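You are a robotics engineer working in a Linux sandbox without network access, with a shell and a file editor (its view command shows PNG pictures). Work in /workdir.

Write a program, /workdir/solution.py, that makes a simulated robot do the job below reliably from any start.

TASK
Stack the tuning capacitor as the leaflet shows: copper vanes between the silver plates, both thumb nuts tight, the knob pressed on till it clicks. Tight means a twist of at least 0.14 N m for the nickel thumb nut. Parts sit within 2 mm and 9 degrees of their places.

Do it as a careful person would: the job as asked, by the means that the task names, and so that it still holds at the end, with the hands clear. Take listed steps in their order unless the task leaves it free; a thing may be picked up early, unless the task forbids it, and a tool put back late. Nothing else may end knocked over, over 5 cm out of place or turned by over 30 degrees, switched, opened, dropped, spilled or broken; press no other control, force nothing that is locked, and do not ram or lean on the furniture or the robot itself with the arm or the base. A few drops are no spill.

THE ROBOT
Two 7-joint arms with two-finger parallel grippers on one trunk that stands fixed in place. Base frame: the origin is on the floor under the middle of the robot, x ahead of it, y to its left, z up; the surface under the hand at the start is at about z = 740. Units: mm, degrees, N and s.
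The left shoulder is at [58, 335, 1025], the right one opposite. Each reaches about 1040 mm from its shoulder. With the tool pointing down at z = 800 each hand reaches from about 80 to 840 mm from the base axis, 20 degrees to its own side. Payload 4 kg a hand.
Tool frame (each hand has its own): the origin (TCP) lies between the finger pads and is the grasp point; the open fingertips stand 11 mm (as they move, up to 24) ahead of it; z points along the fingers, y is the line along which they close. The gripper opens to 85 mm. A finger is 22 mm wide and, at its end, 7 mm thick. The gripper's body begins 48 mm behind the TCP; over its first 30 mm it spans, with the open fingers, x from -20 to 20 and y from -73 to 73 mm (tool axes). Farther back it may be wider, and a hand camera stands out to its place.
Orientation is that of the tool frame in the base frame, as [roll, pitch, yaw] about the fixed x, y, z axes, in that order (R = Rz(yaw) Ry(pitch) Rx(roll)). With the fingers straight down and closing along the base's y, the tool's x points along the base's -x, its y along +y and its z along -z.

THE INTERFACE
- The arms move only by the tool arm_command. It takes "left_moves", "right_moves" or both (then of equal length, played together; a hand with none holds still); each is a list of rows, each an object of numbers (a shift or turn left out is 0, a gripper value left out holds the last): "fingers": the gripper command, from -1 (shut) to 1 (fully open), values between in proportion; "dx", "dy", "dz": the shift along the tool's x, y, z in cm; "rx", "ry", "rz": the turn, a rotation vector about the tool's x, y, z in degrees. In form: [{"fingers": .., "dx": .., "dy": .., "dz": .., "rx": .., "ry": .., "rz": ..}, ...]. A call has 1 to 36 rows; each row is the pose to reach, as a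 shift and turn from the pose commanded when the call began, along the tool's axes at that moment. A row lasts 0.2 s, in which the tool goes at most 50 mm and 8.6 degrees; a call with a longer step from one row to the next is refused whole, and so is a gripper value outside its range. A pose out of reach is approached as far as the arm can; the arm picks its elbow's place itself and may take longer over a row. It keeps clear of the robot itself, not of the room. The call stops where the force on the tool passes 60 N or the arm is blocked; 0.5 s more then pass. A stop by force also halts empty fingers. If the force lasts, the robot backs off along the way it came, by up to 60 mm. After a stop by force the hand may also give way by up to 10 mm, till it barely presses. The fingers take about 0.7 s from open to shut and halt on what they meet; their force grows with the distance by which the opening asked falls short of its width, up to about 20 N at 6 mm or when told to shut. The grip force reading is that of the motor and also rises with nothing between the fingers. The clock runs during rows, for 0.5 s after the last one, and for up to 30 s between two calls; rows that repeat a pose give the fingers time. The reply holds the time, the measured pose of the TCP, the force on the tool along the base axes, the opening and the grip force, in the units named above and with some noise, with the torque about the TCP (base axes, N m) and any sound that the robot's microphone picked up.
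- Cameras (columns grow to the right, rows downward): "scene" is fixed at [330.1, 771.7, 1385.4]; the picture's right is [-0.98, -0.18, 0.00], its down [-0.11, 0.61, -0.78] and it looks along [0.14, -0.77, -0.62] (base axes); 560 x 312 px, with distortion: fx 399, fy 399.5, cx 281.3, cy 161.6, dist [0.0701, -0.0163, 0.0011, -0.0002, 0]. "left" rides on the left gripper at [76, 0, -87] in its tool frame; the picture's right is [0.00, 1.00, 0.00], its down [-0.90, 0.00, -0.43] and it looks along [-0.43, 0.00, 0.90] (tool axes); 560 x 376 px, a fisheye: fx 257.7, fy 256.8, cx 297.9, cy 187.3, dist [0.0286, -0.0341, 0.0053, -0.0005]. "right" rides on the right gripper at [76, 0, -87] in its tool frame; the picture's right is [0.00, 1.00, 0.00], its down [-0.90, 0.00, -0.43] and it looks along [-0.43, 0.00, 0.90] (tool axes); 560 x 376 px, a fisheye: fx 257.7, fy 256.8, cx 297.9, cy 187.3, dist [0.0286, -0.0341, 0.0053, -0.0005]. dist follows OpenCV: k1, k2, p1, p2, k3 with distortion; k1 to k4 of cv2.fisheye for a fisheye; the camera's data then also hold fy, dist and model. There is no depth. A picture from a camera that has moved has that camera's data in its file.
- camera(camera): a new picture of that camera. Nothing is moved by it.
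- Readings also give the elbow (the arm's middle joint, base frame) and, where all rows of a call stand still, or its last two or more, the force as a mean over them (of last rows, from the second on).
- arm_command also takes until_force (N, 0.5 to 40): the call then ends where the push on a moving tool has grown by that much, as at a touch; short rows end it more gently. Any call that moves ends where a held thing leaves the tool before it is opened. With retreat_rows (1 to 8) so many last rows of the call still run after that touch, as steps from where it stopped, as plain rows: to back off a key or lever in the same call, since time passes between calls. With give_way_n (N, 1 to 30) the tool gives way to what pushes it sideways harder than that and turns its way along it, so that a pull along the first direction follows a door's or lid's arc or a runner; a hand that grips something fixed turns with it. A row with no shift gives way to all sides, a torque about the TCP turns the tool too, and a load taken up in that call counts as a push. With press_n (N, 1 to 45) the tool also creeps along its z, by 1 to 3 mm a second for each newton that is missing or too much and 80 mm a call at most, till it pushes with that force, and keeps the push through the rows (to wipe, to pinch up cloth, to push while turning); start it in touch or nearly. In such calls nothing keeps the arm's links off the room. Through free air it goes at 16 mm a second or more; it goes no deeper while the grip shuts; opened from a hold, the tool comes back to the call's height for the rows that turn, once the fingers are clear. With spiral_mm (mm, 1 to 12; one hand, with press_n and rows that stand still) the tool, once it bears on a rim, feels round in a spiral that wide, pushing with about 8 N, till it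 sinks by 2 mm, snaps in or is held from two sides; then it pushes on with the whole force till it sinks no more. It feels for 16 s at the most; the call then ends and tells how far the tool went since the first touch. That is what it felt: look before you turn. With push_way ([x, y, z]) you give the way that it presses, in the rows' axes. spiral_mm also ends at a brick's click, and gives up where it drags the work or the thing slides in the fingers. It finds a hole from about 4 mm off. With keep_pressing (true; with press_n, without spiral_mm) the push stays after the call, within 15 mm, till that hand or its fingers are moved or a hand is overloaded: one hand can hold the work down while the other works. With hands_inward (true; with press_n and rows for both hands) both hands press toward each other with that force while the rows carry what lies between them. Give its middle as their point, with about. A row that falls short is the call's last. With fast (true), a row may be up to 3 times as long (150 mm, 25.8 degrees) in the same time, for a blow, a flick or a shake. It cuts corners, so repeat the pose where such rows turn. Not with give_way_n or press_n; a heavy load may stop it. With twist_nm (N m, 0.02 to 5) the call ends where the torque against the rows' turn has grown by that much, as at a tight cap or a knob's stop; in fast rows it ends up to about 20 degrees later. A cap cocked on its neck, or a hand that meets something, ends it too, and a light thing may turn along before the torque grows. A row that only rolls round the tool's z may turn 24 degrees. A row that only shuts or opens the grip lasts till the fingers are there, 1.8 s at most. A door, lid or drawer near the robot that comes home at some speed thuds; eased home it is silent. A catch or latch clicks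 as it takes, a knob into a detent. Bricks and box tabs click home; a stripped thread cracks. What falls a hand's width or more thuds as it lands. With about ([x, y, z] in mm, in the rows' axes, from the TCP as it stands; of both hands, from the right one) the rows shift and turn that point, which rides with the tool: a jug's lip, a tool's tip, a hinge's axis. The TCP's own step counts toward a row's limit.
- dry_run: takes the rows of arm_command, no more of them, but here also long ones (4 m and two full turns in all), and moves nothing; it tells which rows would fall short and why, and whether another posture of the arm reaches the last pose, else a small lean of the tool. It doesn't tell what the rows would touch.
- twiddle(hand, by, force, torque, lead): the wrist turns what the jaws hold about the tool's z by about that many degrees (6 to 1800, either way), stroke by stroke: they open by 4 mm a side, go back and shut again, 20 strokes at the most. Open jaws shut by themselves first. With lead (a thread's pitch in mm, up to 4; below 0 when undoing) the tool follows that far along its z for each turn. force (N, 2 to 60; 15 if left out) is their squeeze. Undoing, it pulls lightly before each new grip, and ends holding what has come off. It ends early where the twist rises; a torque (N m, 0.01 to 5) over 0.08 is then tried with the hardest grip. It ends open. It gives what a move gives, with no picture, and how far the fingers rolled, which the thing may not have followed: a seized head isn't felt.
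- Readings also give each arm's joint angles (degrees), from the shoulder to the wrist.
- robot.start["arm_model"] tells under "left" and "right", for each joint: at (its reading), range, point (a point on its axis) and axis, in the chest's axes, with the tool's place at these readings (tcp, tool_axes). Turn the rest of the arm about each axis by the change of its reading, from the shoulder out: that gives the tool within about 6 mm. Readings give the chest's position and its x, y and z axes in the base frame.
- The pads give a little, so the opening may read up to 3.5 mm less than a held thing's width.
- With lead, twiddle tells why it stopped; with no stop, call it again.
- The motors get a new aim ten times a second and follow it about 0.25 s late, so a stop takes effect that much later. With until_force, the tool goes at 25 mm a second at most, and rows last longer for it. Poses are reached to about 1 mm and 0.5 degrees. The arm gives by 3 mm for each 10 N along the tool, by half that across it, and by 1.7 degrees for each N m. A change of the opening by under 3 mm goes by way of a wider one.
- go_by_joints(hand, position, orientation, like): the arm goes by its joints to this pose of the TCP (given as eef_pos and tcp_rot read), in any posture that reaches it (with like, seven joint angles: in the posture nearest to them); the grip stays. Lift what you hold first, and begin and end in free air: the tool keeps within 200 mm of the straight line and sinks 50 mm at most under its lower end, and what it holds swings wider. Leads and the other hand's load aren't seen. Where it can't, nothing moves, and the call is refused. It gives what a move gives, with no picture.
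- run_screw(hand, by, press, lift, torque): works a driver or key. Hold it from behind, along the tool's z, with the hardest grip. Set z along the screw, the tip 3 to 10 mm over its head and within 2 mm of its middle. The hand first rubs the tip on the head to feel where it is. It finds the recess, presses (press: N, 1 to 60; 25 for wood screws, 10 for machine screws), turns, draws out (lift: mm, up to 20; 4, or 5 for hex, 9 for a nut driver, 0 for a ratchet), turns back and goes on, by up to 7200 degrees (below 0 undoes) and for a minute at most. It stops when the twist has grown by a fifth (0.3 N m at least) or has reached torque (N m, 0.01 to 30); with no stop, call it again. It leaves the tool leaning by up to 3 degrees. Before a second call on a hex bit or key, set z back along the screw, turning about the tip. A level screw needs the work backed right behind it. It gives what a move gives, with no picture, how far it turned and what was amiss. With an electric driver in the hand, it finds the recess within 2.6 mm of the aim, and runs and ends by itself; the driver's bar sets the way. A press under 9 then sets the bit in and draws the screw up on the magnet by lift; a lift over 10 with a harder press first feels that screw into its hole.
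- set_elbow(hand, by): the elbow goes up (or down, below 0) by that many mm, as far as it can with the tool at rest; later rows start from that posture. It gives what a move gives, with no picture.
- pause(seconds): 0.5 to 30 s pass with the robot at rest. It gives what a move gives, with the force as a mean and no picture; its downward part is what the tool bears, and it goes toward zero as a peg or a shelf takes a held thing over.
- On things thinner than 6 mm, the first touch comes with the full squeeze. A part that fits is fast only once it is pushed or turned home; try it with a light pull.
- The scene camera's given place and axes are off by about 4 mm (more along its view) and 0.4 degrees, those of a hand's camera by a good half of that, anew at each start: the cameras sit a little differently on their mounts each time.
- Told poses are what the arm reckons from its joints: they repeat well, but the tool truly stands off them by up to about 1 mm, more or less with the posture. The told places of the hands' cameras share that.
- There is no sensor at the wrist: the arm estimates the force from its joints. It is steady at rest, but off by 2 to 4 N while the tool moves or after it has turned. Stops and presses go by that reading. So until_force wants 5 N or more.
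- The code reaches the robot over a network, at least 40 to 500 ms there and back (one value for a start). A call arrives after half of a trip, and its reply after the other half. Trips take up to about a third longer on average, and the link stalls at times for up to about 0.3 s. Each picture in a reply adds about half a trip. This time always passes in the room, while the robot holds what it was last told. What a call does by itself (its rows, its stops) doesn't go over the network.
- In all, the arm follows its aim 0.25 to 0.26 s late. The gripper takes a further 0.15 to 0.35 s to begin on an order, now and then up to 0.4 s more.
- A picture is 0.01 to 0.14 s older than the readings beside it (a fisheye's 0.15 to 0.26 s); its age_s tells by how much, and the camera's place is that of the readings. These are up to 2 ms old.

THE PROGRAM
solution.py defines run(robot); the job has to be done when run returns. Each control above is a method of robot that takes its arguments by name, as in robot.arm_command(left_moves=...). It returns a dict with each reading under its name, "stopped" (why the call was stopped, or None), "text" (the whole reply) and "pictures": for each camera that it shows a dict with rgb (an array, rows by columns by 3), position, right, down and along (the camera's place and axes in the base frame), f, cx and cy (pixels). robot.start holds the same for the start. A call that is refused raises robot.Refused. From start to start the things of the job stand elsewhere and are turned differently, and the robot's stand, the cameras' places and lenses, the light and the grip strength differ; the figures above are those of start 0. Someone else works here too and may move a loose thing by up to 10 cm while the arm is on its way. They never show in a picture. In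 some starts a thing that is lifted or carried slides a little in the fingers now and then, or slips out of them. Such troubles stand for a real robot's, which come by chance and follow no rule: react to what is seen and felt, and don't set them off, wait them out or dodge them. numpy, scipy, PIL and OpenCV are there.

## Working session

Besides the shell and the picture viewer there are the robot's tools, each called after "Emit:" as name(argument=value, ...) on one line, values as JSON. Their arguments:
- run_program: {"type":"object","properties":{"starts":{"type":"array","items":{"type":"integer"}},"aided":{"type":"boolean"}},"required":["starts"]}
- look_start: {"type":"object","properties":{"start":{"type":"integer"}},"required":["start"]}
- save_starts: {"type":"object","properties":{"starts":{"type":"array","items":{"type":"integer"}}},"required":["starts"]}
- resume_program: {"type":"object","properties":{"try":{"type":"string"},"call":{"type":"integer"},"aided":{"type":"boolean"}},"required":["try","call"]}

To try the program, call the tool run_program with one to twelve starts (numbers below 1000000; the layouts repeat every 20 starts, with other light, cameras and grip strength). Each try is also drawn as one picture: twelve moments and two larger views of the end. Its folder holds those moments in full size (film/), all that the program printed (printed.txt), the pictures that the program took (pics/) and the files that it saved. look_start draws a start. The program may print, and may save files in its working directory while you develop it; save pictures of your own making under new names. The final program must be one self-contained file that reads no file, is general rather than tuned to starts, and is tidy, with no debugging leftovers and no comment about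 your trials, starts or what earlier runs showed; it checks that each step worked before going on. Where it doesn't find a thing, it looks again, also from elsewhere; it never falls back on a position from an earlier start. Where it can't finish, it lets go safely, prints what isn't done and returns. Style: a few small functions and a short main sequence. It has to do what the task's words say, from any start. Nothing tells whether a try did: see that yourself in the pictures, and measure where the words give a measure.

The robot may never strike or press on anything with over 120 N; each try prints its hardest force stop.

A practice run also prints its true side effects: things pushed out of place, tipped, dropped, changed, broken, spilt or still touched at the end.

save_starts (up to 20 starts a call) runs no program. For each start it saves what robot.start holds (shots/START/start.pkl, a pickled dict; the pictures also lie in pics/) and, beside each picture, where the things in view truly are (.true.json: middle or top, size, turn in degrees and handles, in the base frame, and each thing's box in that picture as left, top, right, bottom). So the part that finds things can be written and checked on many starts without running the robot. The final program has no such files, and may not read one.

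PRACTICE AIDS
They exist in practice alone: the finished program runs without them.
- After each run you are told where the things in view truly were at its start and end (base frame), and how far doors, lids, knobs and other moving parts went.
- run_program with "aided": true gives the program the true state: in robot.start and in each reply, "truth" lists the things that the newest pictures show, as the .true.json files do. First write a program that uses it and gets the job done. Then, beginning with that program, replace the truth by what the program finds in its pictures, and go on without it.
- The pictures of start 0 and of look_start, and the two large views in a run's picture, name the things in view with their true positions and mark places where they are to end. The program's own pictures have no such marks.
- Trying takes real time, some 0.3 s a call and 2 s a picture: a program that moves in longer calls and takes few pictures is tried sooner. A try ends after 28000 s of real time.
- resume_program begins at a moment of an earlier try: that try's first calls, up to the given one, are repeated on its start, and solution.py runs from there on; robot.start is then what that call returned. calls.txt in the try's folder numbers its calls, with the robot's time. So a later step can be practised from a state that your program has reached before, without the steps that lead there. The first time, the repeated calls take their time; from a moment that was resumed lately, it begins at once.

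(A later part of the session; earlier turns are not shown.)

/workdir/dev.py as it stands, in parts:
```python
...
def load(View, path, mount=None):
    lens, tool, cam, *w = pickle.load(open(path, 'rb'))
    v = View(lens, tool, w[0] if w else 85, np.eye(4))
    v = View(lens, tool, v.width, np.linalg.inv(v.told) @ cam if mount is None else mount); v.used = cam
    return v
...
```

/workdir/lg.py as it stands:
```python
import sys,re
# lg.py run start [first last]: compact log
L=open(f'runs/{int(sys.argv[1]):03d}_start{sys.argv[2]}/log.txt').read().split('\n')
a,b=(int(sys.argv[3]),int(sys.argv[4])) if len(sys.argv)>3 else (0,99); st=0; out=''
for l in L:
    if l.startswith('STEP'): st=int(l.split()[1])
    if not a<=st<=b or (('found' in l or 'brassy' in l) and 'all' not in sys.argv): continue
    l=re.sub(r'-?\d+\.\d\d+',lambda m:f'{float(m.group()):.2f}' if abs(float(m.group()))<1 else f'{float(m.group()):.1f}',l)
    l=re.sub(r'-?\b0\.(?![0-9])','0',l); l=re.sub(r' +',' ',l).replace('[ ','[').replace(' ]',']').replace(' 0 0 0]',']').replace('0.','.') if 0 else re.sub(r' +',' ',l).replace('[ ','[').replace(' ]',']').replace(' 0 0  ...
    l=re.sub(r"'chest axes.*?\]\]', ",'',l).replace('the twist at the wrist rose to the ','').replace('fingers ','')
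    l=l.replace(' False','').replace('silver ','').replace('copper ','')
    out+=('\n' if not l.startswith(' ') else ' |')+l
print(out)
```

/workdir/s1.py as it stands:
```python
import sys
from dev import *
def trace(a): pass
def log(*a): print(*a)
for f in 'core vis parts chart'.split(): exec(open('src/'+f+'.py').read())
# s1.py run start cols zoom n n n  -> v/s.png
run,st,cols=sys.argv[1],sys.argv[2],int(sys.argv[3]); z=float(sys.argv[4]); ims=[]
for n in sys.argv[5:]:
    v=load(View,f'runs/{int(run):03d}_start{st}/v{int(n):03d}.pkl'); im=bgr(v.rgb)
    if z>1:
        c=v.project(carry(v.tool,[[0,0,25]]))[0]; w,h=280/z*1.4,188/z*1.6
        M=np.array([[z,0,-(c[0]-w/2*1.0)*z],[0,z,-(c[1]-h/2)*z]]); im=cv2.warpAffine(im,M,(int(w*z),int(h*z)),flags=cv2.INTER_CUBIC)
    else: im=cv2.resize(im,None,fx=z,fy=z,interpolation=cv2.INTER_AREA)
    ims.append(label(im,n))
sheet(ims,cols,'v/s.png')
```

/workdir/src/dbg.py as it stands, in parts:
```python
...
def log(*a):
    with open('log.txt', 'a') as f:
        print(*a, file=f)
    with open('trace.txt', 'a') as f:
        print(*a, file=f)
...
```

Emit:
run_program(starts=[100,101,103,106,110,111,113,115,116,118])

```text
start 100: the program ran to its end; ended at 1900 s after 955 calls; force stops 0; side effects: none; picture: runs/039_start100/film.png
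truly, at the start (base frame, mm): capacitor frame middle [456.0, 85.0, 802.0], turned -90.0 degrees; fixed plate middle [325.0, 280.0, 761.0], turned -90.0 degrees; brass spacer middle [512.0, 202.0, 756.0], turned -178.0 degrees; brass spacer middle [287.0, 88.0, 756.0], turned 138.0 degrees; copper moving vane middle [326.0, -120.0, 757.0], turned -90.0 degrees; fixed plate middle [395.0, 280.0, 761.0], turned -90.0 degrees; brass spacer middle [259.0, 43.0, 745.0], turned 17.0 degrees; brass spacer middle [276.0, -106.0, 756.0], turned -81.0 degrees; copper moving vane middle [414.0, -120.0, 757.0], turned -90.0 degrees; fixed plate middle [465.0, 280.0, 761.0], turned -90.0 degrees; brass spacer middle [242.0, 296.0, 745.0], turned -60.0 degrees; brass spacer middle [342.0, 106.0, 756.0], turned 83.0 degrees; copper moving vane middle [502.0, -120.0, 757.0], turned -90.0 degrees; fixed plate middle [535.0, 280.0, 761.0], turned -90.0 degrees; brass spacer middle [276.0, 218.0, 756.0], turned 110.0 degrees; brass spacer middle [339.0, 199.0, 756.0], turned 153.0 degrees
truly, at the end (base frame, mm): capacitor frame middle [456.0, 85.0, 802.0], turned -90.0 degrees; fixed plate middle [473.0, 85.0, 818.0], turned -90.0 degrees; copper moving vane middle [459.0, 85.0, 817.0], turned -90.0 degrees; fixed plate middle [473.0, 85.0, 795.0], turned -90.0 degrees; copper moving vane middle [459.0, 85.0, 806.0], turned -90.0 degrees; fixed plate middle [473.0, 85.0, 784.0], turned -90.0 degrees; copper moving vane middle [459.0, 85.0, 794.0], turned -90.0 degrees; fixed plate middle [473.0, 85.0, 806.0], turned -90.0 degrees; top plate middle [455.0, 85.0, 833.0], turned -90.0 degrees; nickel thumb nut middle [471.0, 40.0, 841.0], turned -167.0 degrees; nickel thumb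 nut middle [471.0, 130.0, 841.0], turned -164.0 degrees; skirted knob middle [443.0, 85.0, 853.0], turned -90.0 degrees; blue t-shirt middle [472.0, 538.0, 788.0], its own corners (two of the hem, then the upper outer ends) [[464.0, 632.0, 748.0], [491.0, 528.0, 746.0], [343.0, 618.0, 756.0], [532.0, 608.0, 745.0]], the middle of its top edge [440.0, 427.0, 748.0], 12% lying open; folded blue t-shirt middle [434.0, -364.0, 769.0], turned -89.0 degrees; wash basket middle [450.0, 530.0, 765.0], turned -180.0 degrees; folded blue t-shirt middle [451.0, -359.0, 749.0], turned -91.0 degrees
Step 2: the spacer is not where it was
Step 5: the silver plate is not on its seat
Step 12: the copper vane slipped out of the fingers
The capacitor is stacked.

start 101: the program ran to its end; ended at 1593 s after 884 calls; force stops 0; side effects: none; picture: runs/039_start101/film.png
truly, at the start (base frame, mm): capacitor frame middle [456.0, 85.0, 802.0], turned -90.0 degrees; fixed plate middle [325.0, 280.0, 761.0], turned -90.0 degrees; brass spacer middle [334.0, 67.0, 756.0], turned 138.0 degrees; brass spacer middle [274.0, 190.0, 756.0], turned -23.0 degrees; copper moving vane middle [326.0, -120.0, 757.0], turned -90.0 degrees; fixed plate middle [395.0, 280.0, 761.0], turned -90.0 degrees; brass spacer middle [351.0, 191.0, 756.0], turned 49.0 degrees; brass spacer middle [259.0, 140.0, 746.0], turned -94.0 degrees; copper moving vane middle [414.0, -120.0, 757.0], turned -90.0 degrees; fixed plate middle [465.0, 280.0, 761.0], turned -90.0 degrees; brass spacer middle [272.0, 91.0, 756.0], turned -144.0 degrees; brass spacer middle [272.0, -118.0, 756.0], turned -108.0 degrees; copper moving vane middle [502.0, -120.0, 757.0], turned -90.0 degrees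; fixed plate middle [535.0, 280.0, 761.0], turned -90.0 degrees; brass spacer middle [330.0, 31.0, 756.0], turned -90.0 degrees; brass spacer middle [416.0, 361.0, 756.0], turned 77.0 degrees
truly, at the end (base frame, mm): capacitor frame middle [456.0, 85.0, 802.0], turned -90.0 degrees; fixed plate middle [473.0, 85.0, 818.0], turned -90.0 degrees; copper moving vane middle [460.0, 85.0, 817.0], turned -90.0 degrees; fixed plate middle [473.0, 85.0, 795.0], turned -90.0 degrees; copper moving vane middle [459.0, 85.0, 806.0], turned -90.0 degrees; fixed plate middle [473.0, 86.0, 784.0], turned -90.0 degrees; copper moving vane middle [459.0, 85.0, 794.0], turned -90.0 degrees; fixed plate middle [473.0, 85.0, 806.0], turned -90.0 degrees; top plate middle [455.0, 85.0, 833.0], turned -90.0 degrees; nickel thumb nut middle [471.0, 40.0, 841.0], turned 153.0 degrees; nickel thumb nut middle [471.0, 130.0, 841.0], turned 120.0 degrees; skirted knob middle [443.0, 85.0, 853.0], turned -90.0 degrees; blue t-shirt middle [472.0, 538.0, 788.0], its own corners (two of the hem, then the upper outer ends) [[464.0, 632.0, 748.0], [491.0, 528.0, 746.0], [343.0, 618.0, 756.0], [532.0, 608.0, 745.0]], the middle of its top edge [440.0, 427.0, 748.0], 12% lying open; folded blue t-shirt middle [434.0, -364.0, 769.0], turned -89.0 degrees; wash basket middle [450.0, 530.0, 765.0], turned -180.0 degrees; folded blue t-shirt middle [451.0, -359.0, 749.0], turned -91.0 degrees
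The capacitor is stacked.

start 103: the program ran to its end; ended at 1780 s after 895 calls; force stops 0; side effects: none; picture: runs/039_start103/film.png
truly, at the start (base frame, mm): capacitor frame middle [456.0, 85.0, 802.0], turned -90.0 degrees; fixed plate middle [325.0, 280.0, 761.0], turned -90.0 degrees; brass spacer middle [516.0, -14.0, 756.0], turned 147.0 degrees; brass spacer middle [542.0, 173.0, 756.0], turned -77.0 degrees; copper moving vane middle [318.0, -126.0, 757.0], turned 26.0 degrees; fixed plate middle [395.0, 280.0, 761.0], turned -90.0 degrees; brass spacer middle [258.0, 61.0, 745.0], turned -4.0 degrees; brass spacer middle [304.0, 7.0, 756.0], turned 80.0 degrees; copper moving vane middle [414.0, -120.0, 757.0], turned -90.0 degrees; fixed plate middle [465.0, 280.0, 761.0], turned -90.0 degrees; brass spacer middle [242.0, -50.0, 745.0], turned 48.0 degrees; brass spacer middle [365.0, 202.0, 756.0], turned -148.0 degrees; copper moving vane middle [502.0, -120.0, 757.0], turned -90.0 degrees; fixed plate middle [535.0, 280.0, 761.0], turned -90.0 degrees; brass spacer middle [549.0, -45.0, 756.0], turned 11.0 degrees; brass spacer middle [452.0, 190.0, 756.0], turned 27.0 degrees
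truly, at the end (base frame, mm): capacitor frame middle [456.0, 85.0, 802.0], turned -90.0 degrees; fixed plate middle [473.0, 85.0, 818.0], turned -90.0 degrees; brass spacer middle [471.0, 130.0, 801.0], turned -78.0 degrees; copper moving vane middle [459.0, 85.0, 817.0], turned -90.0 degrees; fixed plate middle [473.0, 85.0, 795.0], turned -90.0 degrees; brass spacer middle [471.0, 130.0, 824.0], turned -6.0 degrees; copper moving vane middle [459.0, 86.0, 806.0], turned -90.0 degrees; fixed plate middle [473.0, 86.0, 784.0], turned -90.0 degrees; copper moving vane middle [459.0, 85.0, 794.0], turned -90.0 degrees; fixed plate middle [473.0, 85.0, 806.0], turned -90.0 degrees; brass spacer middle [471.0, 130.0, 812.0], turned 9.0 degrees; brass spacer middle [471.0, 130.0, 789.0], turned 36.0 degrees; top plate middle [455.0, 85.0, 833.0], turned -90.0 degrees; nickel thumb nut middle [471.0, 40.0, 841.0], turned -133.0 degrees; nickel thumb nut middle [471.0, 130.0, 841.0], turned -156.0 degrees; skirted knob middle [443.0, 85.0, 853.0], turned -90.0 degrees
Step 15: the spacer is not where it was
The capacitor is stacked.

start 106: the program ran to its end; ended at 1628 s after 931 calls; force stops 0; side effects: none; picture: runs/039_start106/film.png
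truly, at the start (base frame, mm): capacitor frame middle [506.0, 85.0, 802.0], turned -90.0 degrees; fixed plate middle [375.0, 280.0, 761.0], turned -90.0 degrees; brass spacer middle [611.0, 2.0, 756.0], turned -9.0 degrees; brass spacer middle [431.0, 197.0, 756.0], turned -178.0 degrees; copper moving vane middle [376.0, -120.0, 757.0], turned -90.0 degrees; fixed plate middle [445.0, 280.0, 761.0], turned -90.0 degrees; brass spacer middle [416.0, 23.0, 756.0], turned 40.0 degrees; brass spacer middle [644.0, 174.0, 756.0], turned -98.0 degrees; copper moving vane middle [464.0, -120.0, 757.0], turned -90.0 degrees; fixed plate middle [515.0, 280.0, 761.0], turned -90.0 degrees; brass spacer middle [663.0, -62.0, 745.0], turned 4.0 degrees; brass spacer middle [305.0, -160.0, 745.0], turned 107.0 degrees; copper moving vane middle [552.0, -120.0, 757.0], turned -90.0 degrees; fixed plate middle [585.0, 280.0, 761.0], turned -90.0 degrees; brass spacer middle [285.0, 69.0, 746.0], turned 54.0 degrees; brass spacer middle [306.0, -83.0, 745.0], turned 15.0 degrees
truly, at the end (base frame, mm): capacitor frame middle [506.0, 85.0, 802.0], turned -90.0 degrees; fixed plate middle [523.0, 85.0, 818.0], turned -90.0 degrees; brass spacer middle [521.0, 40.0, 789.0], turned -22.0 degrees; copper moving vane middle [510.0, 85.0, 817.0], turned -90.0 degrees; fixed plate middle [523.0, 85.0, 795.0], turned -90.0 degrees; brass spacer middle [521.0, 40.0, 801.0], turned -53.0 degrees; copper moving vane middle [510.0, 85.0, 806.0], turned -90.0 degrees; fixed plate middle [523.0, 85.0, 784.0], turned -90.0 degrees; copper moving vane middle [510.0, 85.0, 794.0], turned -90.0 degrees; fixed plate middle [523.0, 85.0, 806.0], turned -90.0 degrees; brass spacer middle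 [521.0, 40.0, 824.0], turned 142.0 degrees; brass spacer middle [522.0, 39.0, 812.0], turned 24.0 degrees; top plate middle [506.0, 85.0, 833.0], turned -90.0 degrees; nickel thumb nut middle [521.0, 40.0, 841.0], turned -149.0 degrees; nickel thumb nut middle [521.0, 130.0, 841.0], turned -153.0 degrees; skirted knob middle [493.0, 85.0, 853.0], turned 150.0 degrees
The capacitor is stacked.

start 110: the program ran to its end; ended at 1812 s after 923 calls; force stops 0; side effects: none; picture: runs/039_start110/film.png
truly, at the start (base frame, mm): capacitor frame middle [556.0, 35.0, 802.0], turned -90.0 degrees; fixed plate middle [425.0, 230.0, 761.0], turned -90.0 degrees; brass spacer middle [726.0, 85.0, 745.0], turned 89.0 degrees; brass spacer middle [377.0, 280.0, 756.0], turned 127.0 degrees; copper moving vane middle [405.0, -154.0, 757.0], turned 92.0 degrees; fixed plate middle [495.0, 230.0, 761.0], turned -90.0 degrees; brass spacer middle [341.0, 95.0, 745.0], turned -62.0 degrees; brass spacer middle [408.0, 41.0, 756.0], turned 57.0 degrees; copper moving vane middle [514.0, -170.0, 757.0], turned -90.0 degrees; fixed plate middle [565.0, 230.0, 761.0], turned -90.0 degrees; brass spacer middle [343.0, 309.0, 745.0], turned 88.0 degrees; brass spacer middle [731.0, -107.0, 746.0], turned -11.0 degrees; copper moving vane middle [602.0, -170.0, 757.0], turned -90.0 degrees; fixed plate middle [635.0, 230.0, 761.0], turned -90.0 degrees; brass spacer middle [384.0, 213.0, 756.0], turned -174.0 degrees; brass spacer middle [444.0, 117.0, 756.0], turned -33.0 degrees
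truly, at the end (base frame, mm): capacitor frame middle [556.0, 35.0, 802.0], turned -90.0 degrees; fixed plate middle [573.0, 35.0, 818.0], turned -90.0 degrees; copper moving vane middle [559.0, 35.0, 817.0], turned -90.0 degrees; fixed plate middle [573.0, 34.0, 795.0], turned -90.0 degrees; copper moving vane middle [559.0, 35.0, 806.0], turned -90.0 degrees; fixed plate middle [573.0, 35.0, 784.0], turned -90.0 degrees; copper moving vane middle [559.0, 35.0, 794.0], turned -90.0 degrees; fixed plate middle [573.0, 35.0, 806.0], turned -90.0 degrees; top plate middle [555.0, 35.0, 833.0], turned -91.0 degrees; nickel thumb nut middle [571.0, -10.0, 841.0], turned -155.0 degrees; nickel thumb nut middle [571.0, 80.0, 841.0], turned -151.0 degrees; skirted knob middle [543.0, 35.0, 853.0], turned -90.0 degrees; blue t-shirt middle [572.0, 488.0, 788.0], its own corners (two of the hem, then the upper outer ends) [[564.0, 583.0, 748.0], [592.0, 478.0, 746.0], [443.0, 569.0, 756.0], [632.0, 558.0, 745.0]], the middle of its top edge [540.0, 378.0, 748.0], 12% lying open; folded blue t-shirt middle [534.0, -414.0, 769.0], turned -89.0 degrees; wash basket middle [550.0, 480.0, 765.0], turned -180.0 degrees; folded blue t-shirt middle [551.0, -409.0, 749.0], turned -91.0 degrees
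The capacitor is stacked.

start 111: the program ran to its end; ended at 1652 s after 806 calls; force stops 0; side effects: tc moving on the floor; tc spacer on the floor; picture: runs/039_start111/film.png
truly, at the start (base frame, mm): capacitor frame middle [429.0, 93.0, 802.0], turned 90.0 degrees; fixed plate middle [318.0, 237.0, 761.0], turned -90.0 degrees; brass spacer middle [289.0, -15.0, 756.0], turned 81.0 degrees; brass spacer middle [622.0, -36.0, 745.0], turned -119.0 degrees; copper moving vane middle [318.0, -163.0, 757.0], turned -90.0 degrees; fixed plate middle [388.0, 237.0, 761.0], turned -90.0 degrees; brass spacer middle [237.0, -163.0, 745.0], turned 21.0 degrees; brass spacer middle [536.0, -41.0, 756.0], turned -125.0 degrees; copper moving vane middle [406.0, -163.0, 757.0], turned -90.0 degrees; fixed plate middle [458.0, 237.0, 761.0], turned -90.0 degrees; brass spacer middle [264.0, -84.0, 756.0], turned -9.0 degrees; brass spacer middle [620.0, 48.0, 745.0], turned 53.0 degrees; copper moving vane middle [494.0, -163.0, 757.0], turned -90.0 degrees; fixed plate middle [528.0, 237.0, 761.0], turned -90.0 degrees; brass spacer middle [510.0, 136.0, 756.0], turned 92.0 degrees; brass spacer middle [551.0, 139.0, 756.0], turned 78.0 degrees
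truly, at the end (base frame, mm): capacitor frame middle [429.0, 93.0, 802.0], turned 90.0 degrees; fixed plate middle [318.0, 237.0, 761.0], turned -90.0 degrees; brass spacer middle [414.0, 138.0, 812.0], turned -97.0 degrees; fixed plate middle [412.0, 93.0, 795.0], turned 90.0 degrees; brass spacer middle [413.0, 48.0, 801.0], turned -124.0 degrees; copper moving vane middle [426.0, 93.0, 794.0], turned 89.0 degrees; fixed plate middle [412.0, 93.0, 784.0], turned 90.0 degrees; brass spacer middle [264.0, -84.0, 756.0], turned -9.0 degrees; brass spacer middle [414.0, 48.0, 812.0], turned 118.0 degrees; copper moving vane middle [425.0, 93.0, 806.0], turned 90.0 degrees; fixed plate middle [412.0, 93.0, 806.0], turned 90.0 degrees; brass spacer middle [414.0, 48.0, 789.0], turned 100.0 degrees; top plate middle [546.0, 41.0, 764.0], turned -90.0 degrees; nickel thumb nut middle [313.0, -73.0, 757.0], turned -110.0 degrees; nickel thumb nut middle [355.0, -70.0, 757.0], turned -90.0 degrees; skirted knob middle [457.0, -76.0, 761.0], turned -90.0 degrees
Step 12: the copper vane slipped out of the fingers
Step 12: a copper vane is missing
Step 12: a copper vane is missing
Step 12: a copper vane is missing
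Step 12: a copper vane is missing
Step 12: a copper vane is missing
Step 12: a copper vane is missing
Step 12: a copper vane is missing
Step 12: a copper vane is missing
Step 12: a copper vane is missing
Step 12: a copper vane is missing
Step 12: a copper vane is missing
Not done: copper vane, silver plate, spacer, spacer, top plate, thumb nut, thumb nut, knob

start 113: the program ran to its end; ended at 1946 s after 911 calls; force stops 0; side effects: none; picture: runs/039_start113/film.png
truly, at the start (base frame, mm): capacitor frame middle [381.0, 79.0, 802.0], turned 92.0 degrees; fixed plate middle [325.0, 280.0, 761.0], turned -90.0 degrees; brass spacer middle [483.0, 130.0, 756.0], turned 103.0 degrees; brass spacer middle [257.0, 169.0, 745.0], turned -118.0 degrees; copper moving vane middle [333.0, -118.0, 757.0], turned 60.0 degrees; fixed plate middle [395.0, 280.0, 761.0], turned -90.0 degrees; brass spacer middle [551.0, -4.0, 756.0], turned 6.0 degrees; brass spacer middle [274.0, 354.0, 756.0], turned 61.0 degrees; copper moving vane middle [414.0, -120.0, 757.0], turned -90.0 degrees; fixed plate middle [465.0, 280.0, 761.0], turned -90.0 degrees; brass spacer middle [259.0, -46.0, 745.0], turned -2.0 degrees; brass spacer middle [410.0, -31.0, 756.0], turned 106.0 degrees; copper moving vane middle [502.0, -120.0, 757.0], turned -90.0 degrees; fixed plate middle [535.0, 280.0, 761.0], turned -90.0 degrees; brass spacer middle [489.0, 198.0, 756.0], turned 5.0 degrees; brass spacer middle [236.0, -151.0, 745.0], turned -168.0 degrees
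truly, at the end (base frame, mm): capacitor frame middle [380.0, 80.0, 802.0], turned 92.0 degrees; fixed plate middle [363.0, 79.0, 795.0], turned 92.0 degrees; fixed plate middle [363.0, 80.0, 784.0], turned 92.0 degrees; fixed plate middle [364.0, 79.0, 806.0], turned 92.0 degrees; fixed plate middle [363.0, 79.0, 818.0], turned 92.0 degrees; top plate middle [381.0, 80.0, 833.0], turned 92.0 degrees; nickel thumb nut middle [364.0, 124.0, 841.0], turned -137.0 degrees; nickel thumb nut middle [367.0, 34.0, 841.0], turned -134.0 degrees; skirted knob middle [393.0, 80.0, 853.0], turned -88.0 degrees; blue t-shirt middle [473.0, 538.0, 788.0], its own corners (two of the hem, then the upper outer ends) [[464.0, 632.0, 748.0], [492.0, 528.0, 746.0], [343.0, 618.0, 756.0], [532.0, 607.0, 745.0]], the middle of its top edge [440.0, 427.0, 748.0], 12% lying open; folded blue t-shirt middle [434.0, -364.0, 769.0], turned -89.0 degrees; wash basket middle [450.0, 530.0, 765.0], turned 180.0 degrees; folded blue t-shirt middle [451.0, -359.0, 749.0], turned -91.0 degrees
The capacitor is stacked.

start 115: the program ran to its end; ended at 2186 s after 1169 calls; force stops 0; side effects: none; picture: runs/039_start115/film.png
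truly, at the start (base frame, mm): capacitor frame middle [456.0, 35.0, 802.0], turned -90.0 degrees; fixed plate middle [325.0, 230.0, 761.0], turned -90.0 degrees; brass spacer middle [479.0, 328.0, 746.0], turned -154.0 degrees; brass spacer middle [238.0, 80.0, 745.0], turned -97.0 degrees; copper moving vane middle [326.0, -170.0, 757.0], turned -90.0 degrees; fixed plate middle [395.0, 230.0, 761.0], turned -90.0 degrees; brass spacer middle [370.0, 313.0, 756.0], turned 170.0 degrees; brass spacer middle [612.0, 254.0, 745.0], turned -177.0 degrees; copper moving vane middle [414.0, -170.0, 757.0], turned -90.0 degrees; fixed plate middle [465.0, 230.0, 761.0], turned -90.0 degrees; brass spacer middle [551.0, 131.0, 756.0], turned -74.0 degrees; brass spacer middle [272.0, 138.0, 756.0], turned 75.0 degrees; copper moving vane middle [502.0, -170.0, 757.0], turned -90.0 degrees; fixed plate middle [535.0, 230.0, 761.0], turned -90.0 degrees; brass spacer middle [236.0, -152.0, 745.0], turned 27.0 degrees; brass spacer middle [561.0, -151.0, 756.0], turned 18.0 degrees
truly, at the end (base frame, mm): capacitor frame middle [456.0, 35.0, 802.0], turned -90.0 degrees; fixed plate middle [473.0, 35.0, 818.0], turned -90.0 degrees; copper moving vane middle [460.0, 35.0, 817.0], turned -89.0 degrees; fixed plate middle [473.0, 35.0, 795.0], turned -90.0 degrees; copper moving vane middle [459.0, 35.0, 806.0], turned -92.0 degrees; fixed plate middle [473.0, 35.0, 784.0], turned -90.0 degrees; copper moving vane middle [459.0, 34.0, 794.0], turned -93.0 degrees; fixed plate middle [473.0, 36.0, 806.0], turned -90.0 degrees; top plate middle [455.0, 35.0, 833.0], turned -90.0 degrees; nickel thumb nut middle [471.0, -10.0, 841.0], turned 141.0 degrees; nickel thumb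 nut middle [471.0, 80.0, 841.0], turned -157.0 degrees; skirted knob middle [443.0, 35.0, 853.0], turned -90.0 degrees; blue t-shirt middle [473.0, 489.0, 788.0], its own corners (two of the hem, then the upper outer ends) [[465.0, 583.0, 748.0], [492.0, 479.0, 746.0], [343.0, 569.0, 756.0], [533.0, 559.0, 745.0]], the middle of its top edge [441.0, 378.0, 748.0], 12% lying open; folded blue t-shirt middle [434.0, -414.0, 769.0], turned -89.0 degrees; wash basket middle [451.0, 481.0, 765.0], turned -180.0 degrees; folded blue t-shirt middle [451.0, -409.0, 749.0], turned -91.0 degrees
Step 14: the hand met something on its way to the spacer
Step 14: the spacer is not where it was
Step 14: a part lies where the fingers cannot take it
Step 18: the thumb nut slipped out of the fingers
Step 18: the thumb nut lay wrongly and had to be laid anew
Step 18: the thumb nut lay wrongly and had to be laid anew
The capacitor is stacked.

start 116: the program ran to its end; ended at 1787 s after 965 calls; force stops 0; side effects: none; picture: runs/039_start116/film.png
truly, at the start (base frame, mm): capacitor frame middle [423.0, 104.0, 802.0], turned -8.0 degrees; fixed plate middle [375.0, 280.0, 761.0], turned -90.0 degrees; brass spacer middle [526.0, 179.0, 756.0], turned 129.0 degrees; brass spacer middle [680.0, 164.0, 746.0], turned 162.0 degrees; copper moving vane middle [376.0, -120.0, 757.0], turned -90.0 degrees; fixed plate middle [445.0, 280.0, 761.0], turned -90.0 degrees; brass spacer middle [323.0, 165.0, 756.0], turned -107.0 degrees; brass spacer middle [691.0, 80.0, 746.0], turned -81.0 degrees; copper moving vane middle [464.0, -120.0, 757.0], turned -90.0 degrees; fixed plate middle [515.0, 280.0, 761.0], turned -90.0 degrees; brass spacer middle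 [577.0, 199.0, 756.0], turned -167.0 degrees; brass spacer middle [289.0, 169.0, 745.0], turned 25.0 degrees; copper moving vane middle [552.0, -120.0, 757.0], turned -90.0 degrees; fixed plate middle [585.0, 280.0, 761.0], turned -90.0 degrees; brass spacer middle [583.0, -28.0, 756.0], turned 76.0 degrees; brass spacer middle [289.0, -55.0, 745.0], turned -115.0 degrees
truly, at the end (base frame, mm): capacitor frame middle [422.0, 105.0, 802.0], turned -9.0 degrees; fixed plate middle [425.0, 122.0, 795.0], turned -9.0 degrees; fixed plate middle [425.0, 121.0, 784.0], turned -9.0 degrees; fixed plate middle [425.0, 121.0, 807.0], turned -9.0 degrees; copper moving vane middle [423.0, 108.0, 817.0], turned -9.0 degrees; fixed plate middle [425.0, 122.0, 818.0], turned -9.0 degrees; top plate middle [422.0, 104.0, 833.0], turned -9.0 degrees; nickel thumb nut middle [469.0, 113.0, 841.0], turned -140.0 degrees; nickel thumb nut middle [380.0, 126.0, 841.0], turned -121.0 degrees; skirted knob middle [420.0, 92.0, 853.0], turned -84.0 degrees; blue t-shirt middle [522.0, 538.0, 788.0], its own corners (two of the hem, then the upper outer ends) [[514.0, 632.0, 748.0], [541.0, 528.0, 746.0], [393.0, 619.0, 756.0], [582.0, 608.0, 745.0]], the middle of its top edge [490.0, 427.0, 748.0], 12% lying open; folded blue t-shirt middle [484.0, -364.0, 769.0], turned -89.0 degrees; wash basket middle [500.0, 530.0, 765.0], turned -180.0 degrees; folded blue t-shirt middle [501.0, -359.0, 749.0], turned -91.0 degrees
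Step 14: the spacer slipped out of the fingers
The capacitor is stacked.

start 118: the program ran to its end; ended at 1000 s after 469 calls; force stops 0; side effects: none; picture: runs/039_start118/film.png
truly, at the start (base frame, mm): capacitor frame middle [525.0, 91.0, 802.0], turned -163.0 degrees; fixed plate middle [525.0, 280.0, 761.0], turned -90.0 degrees; brass spacer middle [473.0, 230.0, 756.0], turned -1.0 degrees; brass spacer middle [782.0, 192.0, 756.0], turned 127.0 degrees; copper moving vane middle [526.0, -120.0, 757.0], turned -90.0 degrees; fixed plate middle [595.0, 280.0, 761.0], turned -90.0 degrees; brass spacer middle [462.0, 260.0, 746.0], turned -61.0 degrees; brass spacer middle [809.0, 149.0, 745.0], turned 6.0 degrees; copper moving vane middle [614.0, -120.0, 757.0], turned -90.0 degrees; fixed plate middle [665.0, 280.0, 761.0], turned -90.0 degrees; brass spacer middle [640.0, 176.0, 756.0], turned -86.0 degrees; brass spacer middle [743.0, -52.0, 756.0], turned 140.0 degrees; copper moving vane middle [702.0, -120.0, 757.0], turned -90.0 degrees; fixed plate middle [735.0, 280.0, 761.0], turned -90.0 degrees; brass spacer middle [441.0, -74.0, 745.0], turned 54.0 degrees; brass spacer middle [448.0, 327.0, 745.0], turned 16.0 degrees
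truly, at the end (base frame, mm): capacitor frame middle [525.0, 91.0, 802.0], turned -163.0 degrees; fixed plate middle [541.0, 295.0, 761.0], turned -93.0 degrees; brass spacer middle [782.0, 192.0, 756.0], turned 127.0 degrees; copper moving vane middle [526.0, -120.0, 757.0], turned -90.0 degrees; fixed plate middle [595.0, 280.0, 761.0], turned -90.0 degrees; brass spacer middle [462.0, 261.0, 746.0], turned -61.0 degrees; brass spacer middle [809.0, 149.0, 745.0], turned 6.0 degrees; copper moving vane middle [614.0, -120.0, 757.0], turned -90.0 degrees; fixed plate middle [530.0, 74.0, 784.0], turned -163.0 degrees; brass spacer middle [640.0, 176.0, 756.0], turned -86.0 degrees; brass spacer middle [743.0, -52.0, 756.0], turned 140.0 degrees; copper moving vane middle [702.0, -120.0, 757.0], turned -90.0 degrees; fixed plate middle [735.0, 280.0, 761.0], turned -90.0 degrees; brass spacer middle [441.0, -74.0, 745.0], turned 54.0 degrees; brass spacer middle [448.0, 327.0, 745.0], turned 16.0 degrees; top plate middle [754.0, 85.0, 764.0], turned -90.0 degrees
Step 1: the fingers did not take the silver plate
Step 1: the silver plate is not where it was
Step 1: the silver plate is not on its seat
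Step 1: a silver plate is missing
Step 1: a silver plate is missing
Step 1: a silver plate is missing
Step 1: a silver plate is missing
Step 1: a silver plate is missing
Step 1: a silver plate is missing
Step 1: a silver plate is missing
Step 1: a silver plate is missing
Step 1: a silver plate is missing
Not done: silver plate, spacer, spacer, copper vane, silver plate, spacer, spacer, copper vane, silver plate, spacer, spacer, copper vane, silver plate, spacer, spacer, top plate, thumb nut, thumb nut, knob
```

```bash
cd /workdir; python lg.py 39 118 0 0 | sed 's/ *| ways [^|]*//g' | cut -c1-900 | head -24; echo; python lg.py 39 111 11 11 | sed 's/ *| ways [^|]*//g' | cut -c1-600 | head -5
```

```text
STEP 0 plate 0 0.0
frame [527.0 91.0 753.6 0 0 -72.8] 0.72
calibrate left [524.3 90.7 751. 0 0 -72.7] 0.85 [-1.1 0.88 2.4 -0.19 0.27 0]| inspect plate 0 [0.37 0.82 0 0 0 0.23] 0.96 | plan [522. 280. 760.] l c1.1 w36 ov8.0 at[2. -8.] h90/l0>h90/l0 drop0.0 v13 | near [0.14 0.12 -0.16 0 0 0.06] 0.99 | held [-0.22 0.28 0 0 0 -0.08] 1.0 width 35.9 29.4 | inspect plate 0 [-0.59 0.74 5.3 2.0 -1.3 -0.4] 0.9 | plan True [522. 297. 766.] l c1.3 w36 ov8.0 at[2. 26.] h90/l2>h17/l0 drop5.0 v17 | near [-0.07 -0.18 -0.32 0 0 0.14] 0.57
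MISHAP the did not take the plate 179.0
STEP 0 plate 1 179.0
frame [524.1 91.0 750.5 0 0 -72.9] 0.72| inspect plate 0 [-0.14 0.66 6.6 3.2 -3.7 0.15] 0.93 | plan True [538. 296. 766.] l c1.4 w36 ov6.7 at[2. 26.] h-93/l-3>h-163/l0 drop3.6 v27 | near [-0.01 0.01 -0.13 0 0 0.06] 0.38
MISHAP the plate is not where it was 254.3
STEP 0 plate 2 254.3
frame [524.8 90.7 752.0 0 0 -72.7] 0.6| inspect plate 0 [-0.24 -0.03 0 0 0 0.21] 0.92 | plan [662. 280. 760.] l c1.1 w36 ov8.0 at[2. -8.] h90/l0>h90/l0 drop0.0 v36 | near [0.15 -0.02 0.03 0 0 -0.08] 0.99 | held [-0.26 -0.15 -0.04 0 0 0.1] 0.97 width 35.9 29.8 | inspect plate 0 [-0.88 0.64 0 0 0 -0.62] 0.85 | plan True [662. 297. 760.] l c1.4 w36 ov8.0 at[2. -26.] h-91/l0>h-163/l0 drop5.0 v39 | near [0.59 0.13 -0.04 0 0 0.53] 0.97 | held [-0.15 0.06 -0.04 0 0 -0.05] 0.94 width 35.9 29.6 | frame [-0.32 -0.83 0.04 0 0 -0.17] 0.53 | same [0.1 -0.2 0.01 0 0 0.03] 0.58 slid [0.36 -0.23 -0.29 -0.57 0.01 -0.4] 0.63 | down 5.2 5.0  | frame [0.05 0.13 0.49 0 0 0.07] 0.83 | on frame [0.22 -0.09 65.5 0 0 0.08] 0.18
MISHAP the plate is not on its seat 393.6
STEP 0 plate 3 393.6
frame [524.7 90.7 751.4 0 0 -72.5] 0.64
calibrate left [524.5 90.7 751. 0 0 -72.9] 0.69 [-0.78 1.4 2.4 -0.04 0.16 0.19]| frame [0.07 -0.09 0.21 0 0 0.02] 0.86 | on frame [0.31 0.25 63.4 0 0 -0.2] 0.3
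MISHAP a plate is missing 487.2
STEP 0 plate 4 487.2
frame [524.6 90.6 751.6 0 0 -72.9] 0.71| frame [-0.16 -0.05 0.08 0 0 0.04] 0.82 | on frame [-0.23 0.06 0.96 0 0 -0.15] 0.3
MISHAP a plate is missing 549.2
STEP 0 plate 5 549.2
frame [525.2 90.7 751.6 0 0 -72.9] 0.66| frame [-0.26 -0.76 0.1 0 0 0.1] 0.87 | on frame [0.27 0.07 2.0 0 0 0.12] 0.29
MISHAP a plate is missing 613.3
STEP 0 plate 6 613.3
frame [524.4 90.8 751.6 0 0 -73.0] 0.62| frame [0.28 0.02 0.51 0 0 0.12] 0.9 | on frame [0.02 0.14 1.8 0 0 -0.27] 0.4
MISHAP a plate is missing 679.5


STEP 11 vane 0 882.3| inspect vane 0 [-0.51 0.25 0 0 0 -0.38] 0.96 | plan True [301. -162. 751.] l c0.9 w19 ov8.9 at[0 0] h45/l0>h-135/l0 drop0.0 v99 | near [0.04 0.05 0.36 0 0 0.18] 0.93 | held [0.22 0.04 0 0 0 -0.06] 0.9 width 18.8 28.9
MISHAP the vane slipped out of the 910.4
STEP 11 vane 1 910.4
frame [428.1 93.2 751.3 0 0 179.4] 0.72| frame [-0.3 -0.27 -0.05 0 0 0.45] 0.79 | on frame [0.33 -0.12 -2.7 0 0 0.09] 0.32
```

```bash
cd /workdir; sed -n '/^STEP 11 copper vane 0/,/^STEP 11 copper vane 1/p' runs/039_start111/trace.txt | cut -c1-200; grep -n "thud" runs/039_start111/trace.txt | cut -c1-200
```

```text
STEP 11 copper vane 0 882.3
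      . 884.9 l [482.1 156.6 905.1] w 85.1 F [0.8 0.8 0.1]  
      . 889.0 l [ 301.8 -162.3  905.1] w 85.1 F [-0.7  0.4  1.4]  
      . 890.5 l [ 301.8 -162.3  905.2] w 85.1 F [-0.4  0.2  1.6]  
      view 99
     ways [0.96, 0.73, 0.76]
  inspect copper vane 0 [-0.51  0.25  0.    0.    0.   -0.38] 0.96
  plan True [ 301. -162.  751.] l c0.9 w19 ov8.9 at[0. 0.] h45/l0>h-135/l0 drop0.0 v99
      . 892.2 l [ 301.2 -162.3  904.8] w 85.1 F [-0.6  0.1  1.7]  
      . 894.1 l [ 301.3 -162.4  905. ] w 27.6 F [-0.3 -0.1  1.5]  
      . 899.1 l [ 301.5 -162.2  803.1] w 27.6 F [ 1.2 -0.8 -0.1]  
      . 900.6 l [ 301.5 -162.2  803.2] w 27.6 F [ 1.3 -0.9 -0.4]  
      view 100
  near [0.04 0.05 0.36 0.   0.   0.18] 0.93
      . 902.6 l [ 301.4 -162.3  792.2] w 27.6 F [-0.2  0.8  1.2]  
      . 905.1 l [ 301.4 -162.1  778.9] w 27.6 F [ 0.2  1.6 -0.7]  
      . 906.7 l [ 301.4 -162.1  778.9] w 18.8 F [ 0.3  1.6 -0.9]  
      view 101
  held [ 0.22  0.04 -0.   -0.   -0.   -0.06] 0.9 width 18.8 28.9
      . 908.6 l [ 301.4 -162.   788.5] w 18.8 F [ 1.1  1.5 -1.2]  
      . 910.4 l [ 301.3 -161.8  905.6] w 0.0 F [-1.6  0.1 -3.1]  
MISHAP the copper vane slipped out of the fingers 910.4
STEP 11 copper vane 1 910.4
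623:      . 912.4 l [ 301.4 -161.7  904.8] w 85.1 F [-1.8 -0.1 -3.2]  thud, thud, thud, thud
```

```bash
cd /workdir; grep -n "view\|MISHAP\|STEP\|on frame\|inspect" runs/039_start118/trace.txt | grep -v found | sed -n '12,75p' | cut -c1-60 | tr '\n' ';' | sed 's/  */ /g'; python s1.py 39 118 3 0.9 17 18 19 27 28 29 44 45 46
```

```text
39: view 11;41: view 12;141: view 13;142: inspect silver plate 0 [0.37 0.82 0. 0. 0. 0.23];148: view 14;153: view 15;165: view 16;167: view 17;168: inspect silver plate 0 [-0.59 0.74 5.3 2.05 -1.3 ;174: view 18;180:MISHAP the fingers did not take the silver plate 179.0;181:STEP 0 silver plate 1 179.0;188: view 19;191: view 20;194: view 21;197: view 22;200: view 23;203: view 24;206: view 25;276: view 26;278: view 27;279: inspect silver plate 0 [-0.14 0.66 6.61 3.16 -3.67 ;285: view 28;287:MISHAP the silver plate is not where it was 254.3;288:STEP 0 silver plate 2 254.3;295: view 29;298: view 30;301: view 31;304: view 32;307: view 33;310: view 34;313: view 35;440: view 36;441: inspect silver plate 0 [-0.24 -0.03 0. 0. 0. ;447: view 37;452: view 38;463: view 39;464: inspect silver plate 0 [-0.88 0.64 0. 0. 0. ;470: view 40;475: view 41;481: view 42;483: view 43;495: view 44;497: view 45;499: on frame [ 0.22 -0.09 65.52 0. 0. 0.08] 0.18;500:MISHAP the silver plate is not on its seat 393.6;501:STEP 0 silver plate 3 393.6;505: view 46;508: view 47;511: view 48;514: view 49;517: view 50;520: view 51;523: view 52;527: view 53;530: view 54;533: view 55;536: view 56;538: view 57;627: view 58;629: view 59;631: on frame [ 0.31 0.25 63.38 0. 0. -0.2 ] 0.3;632:MISHAP a silver plate is missing 487.2;633:STEP 0 silver plate 4 487.2;
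```

View /workdir/v/s.png

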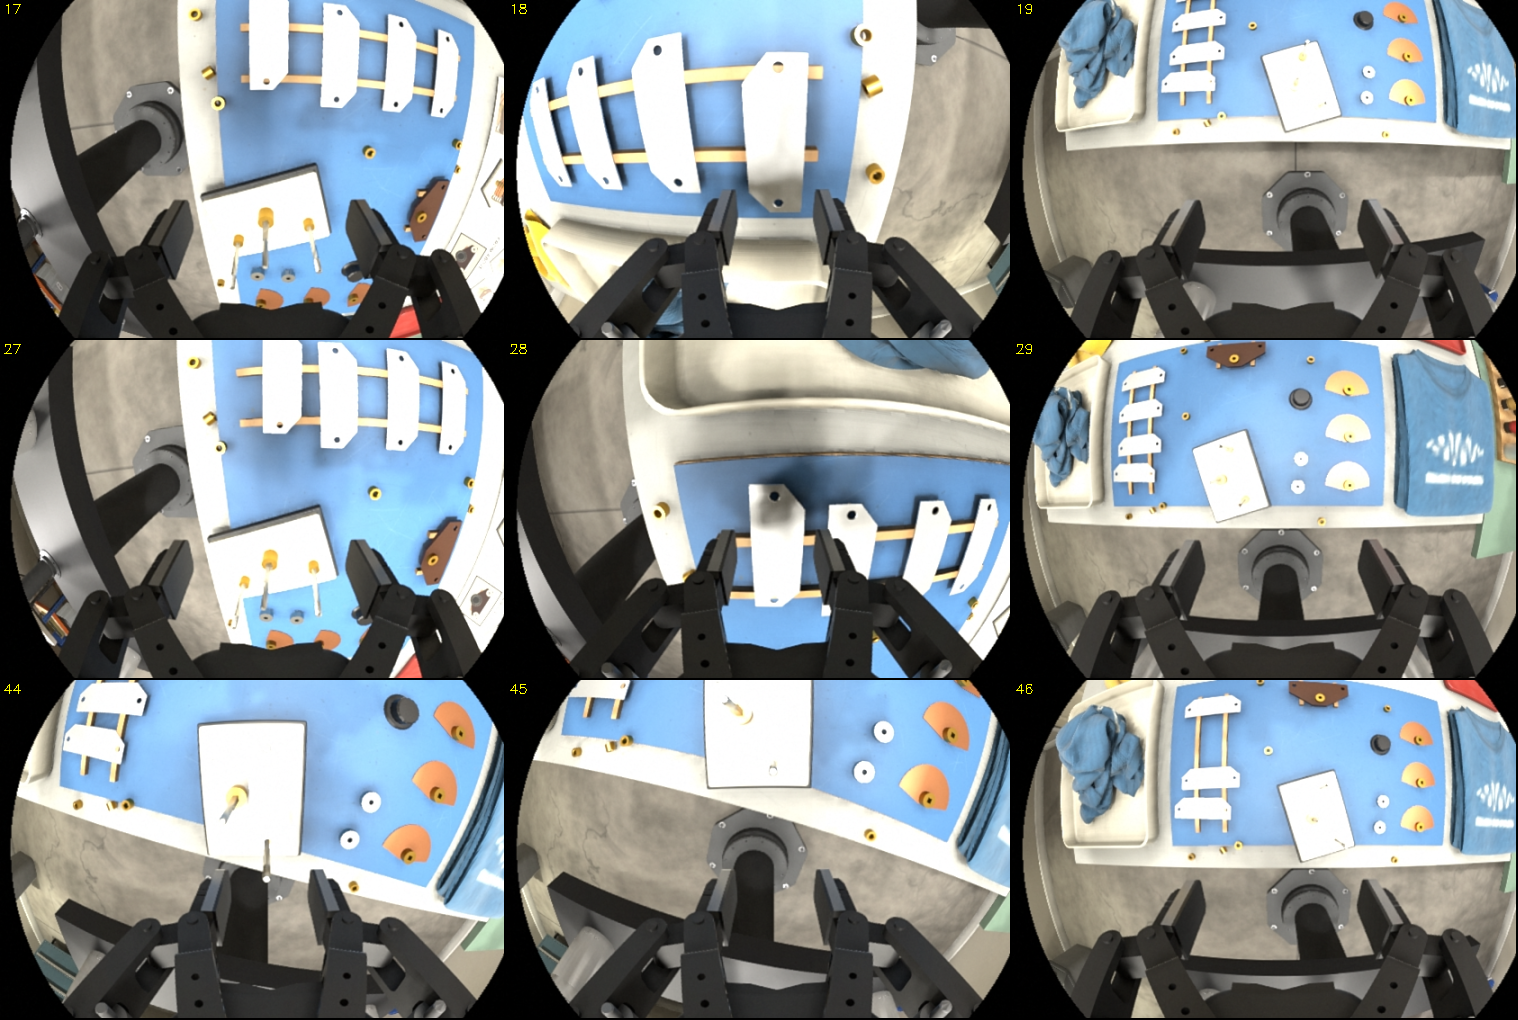

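```bash
cd /workdir; cat > t1.py <<'E'
import glob,re,pickle,numpy as np
for d in sorted(glob.glob('runs/039_*')+glob.glob('runs/037_*')+glob.glob('runs/027_*')):
    step=None; sh={}
    for l in open(d+'/log.txt'):
        if l.startswith('STEP'): step=(int(l.split()[1]),l.split()[2:-2][-1],int(l.split()[-2]))
        if 'on frame' in l and step[2]==0 and step[1] in('plate','vane'): sh.setdefault(step[0],float(l.split()[-1]))
    v=pickle.load(open(d+'/v009.pkl','rb'))[0]['rgb']
    print(d[5:],'sat%.3f'%(v.min(2)>=250).mean(),'plates',[sh.get(k) for k in (0,4,8,12)],'vanes',[sh.get(k) for k in (3,7,11)],'top',sh.get(15))
E
python t1.py; python lg.py 39 100 4 4 | sed 's/ *| ways [^|]*//g' | cut -c1-900
```

```text
027_start60 sat0.000 plates [0.8, 0.72, 0.76, 0.71] vanes [0.66, 0.57, 0.72] top 0.69
027_start61 sat0.002 plates [0.83, 0.73, 0.82, 0.82] vanes [0.75, None, 0.77] top 0.83
027_start63 sat0.012 plates [0.85, 0.76, 0.77, 0.83] vanes [0.72, 0.67, 0.7] top 0.81
027_start66 sat0.000 plates [0.56, 0.7, 0.77, 0.87] vanes [0.71, None, 0.68] top 0.87
027_start70 sat0.000 plates [0.86, 0.93, 0.86, 0.81] vanes [0.85, 0.82, 0.87] top 0.91
027_start71 sat0.000 plates [0.89, 0.83, 0.89, 0.76] vanes [0.82, 0.8, 0.76] top 0.88
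027_start73 sat0.000 plates [0.51, 0.68, 0.81, 0.84] vanes [0.67, 0.71, 0.71] top 0.74
027_start75 sat0.000 plates [0.92, 0.83, None, None] vanes [None, None, None] top None
027_start76 sat0.001 plates [0.71, 0.73, 0.8, 0.81] vanes [0.69, 0.66, 0.7] top 0.77
027_start78 sat0.000 plates [0.86, 0.86, 0.82, 0.81] vanes [0.8, 0.82, 0.4] top 0.82
037_start82 sat0.000 plates [0.93, 0.93, 0.87, 0.88] vanes [0.82, 0.88, 0.89] top 0.91
037_start84 sat0.000 plates [0.93, 0.83, 0.74, 0.77] vanes [0.74, 0.81, 0.79] top 0.86
037_start85 sat0.000 plates [0.9, 0.84, 0.86, 0.86] vanes [0.81, 0.66, 0.68] top 0.76
037_start87 sat0.000 plates [0.84, 0.8, 0.88, 0.88] vanes [0.79, 0.87, 0.81] top None
037_start88 sat0.028 plates [0.73, 0.69, 0.78, 0.81] vanes [None, None, 0.73] top None
037_start89 sat0.000 plates [0.8, 0.93, 0.87, 0.85] vanes [0.76, 0.75, 0.73] top None
037_start92 sat0.000 plates [0.81, 0.87, 0.85, 0.87] vanes [0.87, 0.85, 0.85] top 0.82
037_start94 sat0.000 plates [0.91, 0.85, 0.85, 0.82] vanes [0.74, 0.79, 0.75] top None
037_start97 sat0.001 plates [0.88, 0.93, 0.88, 0.93] vanes [0.77, 0.81, 0.86] top 0.8
037_start99 sat0.000 plates [0.95, 0.93, 0.87, 0.87] vanes [0.77, 0.8, 0.81] top 0.83
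039_start100 sat0.000 plates [0.92, 0.7, 0.78, 0.83] vanes [0.79, 0.81, None] top 0.85
039_start101 sat0.000 plates [0.9, 0.9, 0.88, 0.94] vanes [0.87, 0.85, 0.87] top 0.84
039_start103 sat0.000 plates [0.87, 0.88, 0.94, 0.91] vanes [0.86, 0.86, 0.76] top 0.87
039_start106 sat0.000 plates [0.9, 0.86, 0.87, 0.87] vanes [0.84, 0.79, 0.81] top 0.93
039_start110 sat0.000 plates [0.86, 0.86, 0.83, 0.85] vanes [0.86, 0.82, 0.79] top 0.91
039_start111 sat0.000 plates [0.82, 0.72, 0.91, None] vanes [0.82, 0.77, None] top None
039_start113 sat0.003 plates [0.75, 0.84, 0.76, 0.81] vanes [0.84, 0.84, 0.82] top 0.76
039_start115 sat0.001 plates [0.78, 0.75, 0.82, 0.92] vanes [0.62, 0.52, 0.9] top 0.81
039_start116 sat0.002 plates [0.89, 0.91, 0.82, 0.81] vanes [0.75, 0.77, 0.85] top 0.81
039_start118 sat0.121 plates [None, None, None, None] vanes [None, None, None] top None

STEP 4 plate 0 412.5 | inspect plate 0 [-0.35 -0.27 0 0 0 -0.04] 1.0 | plan [392. 280. 760.] l c1.2 w36 ov8.0 at[2. 8.] h90/l0>h90/l0 drop0.0 v53 | near [0.08 0.11 0.39 0 0 -0.12] 0.99 | held [-0.03 0.07 0.04 0 0 -0.02] 0.96 width 36.0 30.4 | inspect plate 0 [0.42 0.42 0 0 0 0.03] 1.0 | plan True [393. 264. 760.] l c1.4 w36 ov8.0 at[2. -26.] h-90/l0>h-90/l0 drop3.4 v56 | near [0.01 0.03 0.48] 0.97 | held [0.17 0.1 0.02 0 0 -0.01] 0.93 width 36.0 29.2 | frame [-0.03 0.22 0.04 0 0 -0.05] 0.67 | same [0.12 -0.06 0 0 0 0.12] 0.32 slid [0.06 -0.57 -7.9 -12.3 0.01 -0.24] 0.87 | down 3.7 3.4  | frame [0.3 0.1 -0.02 0 0 0.02] 0.97 | on frame [-0.2 -0.02 4.1 0 0 -0.23] 0.7
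MISHAP the plate is not on its seat 500.9
STEP 4 plate 1 500.9
frame [456.1 85.4 751.2 0 0 0.13] 0.75| frame [-0.23 -0.13 0.13 0 0 -0.04] 0.91 | on frame [0.05 0.12 1.4 0 0 -0.11] 0.92
```

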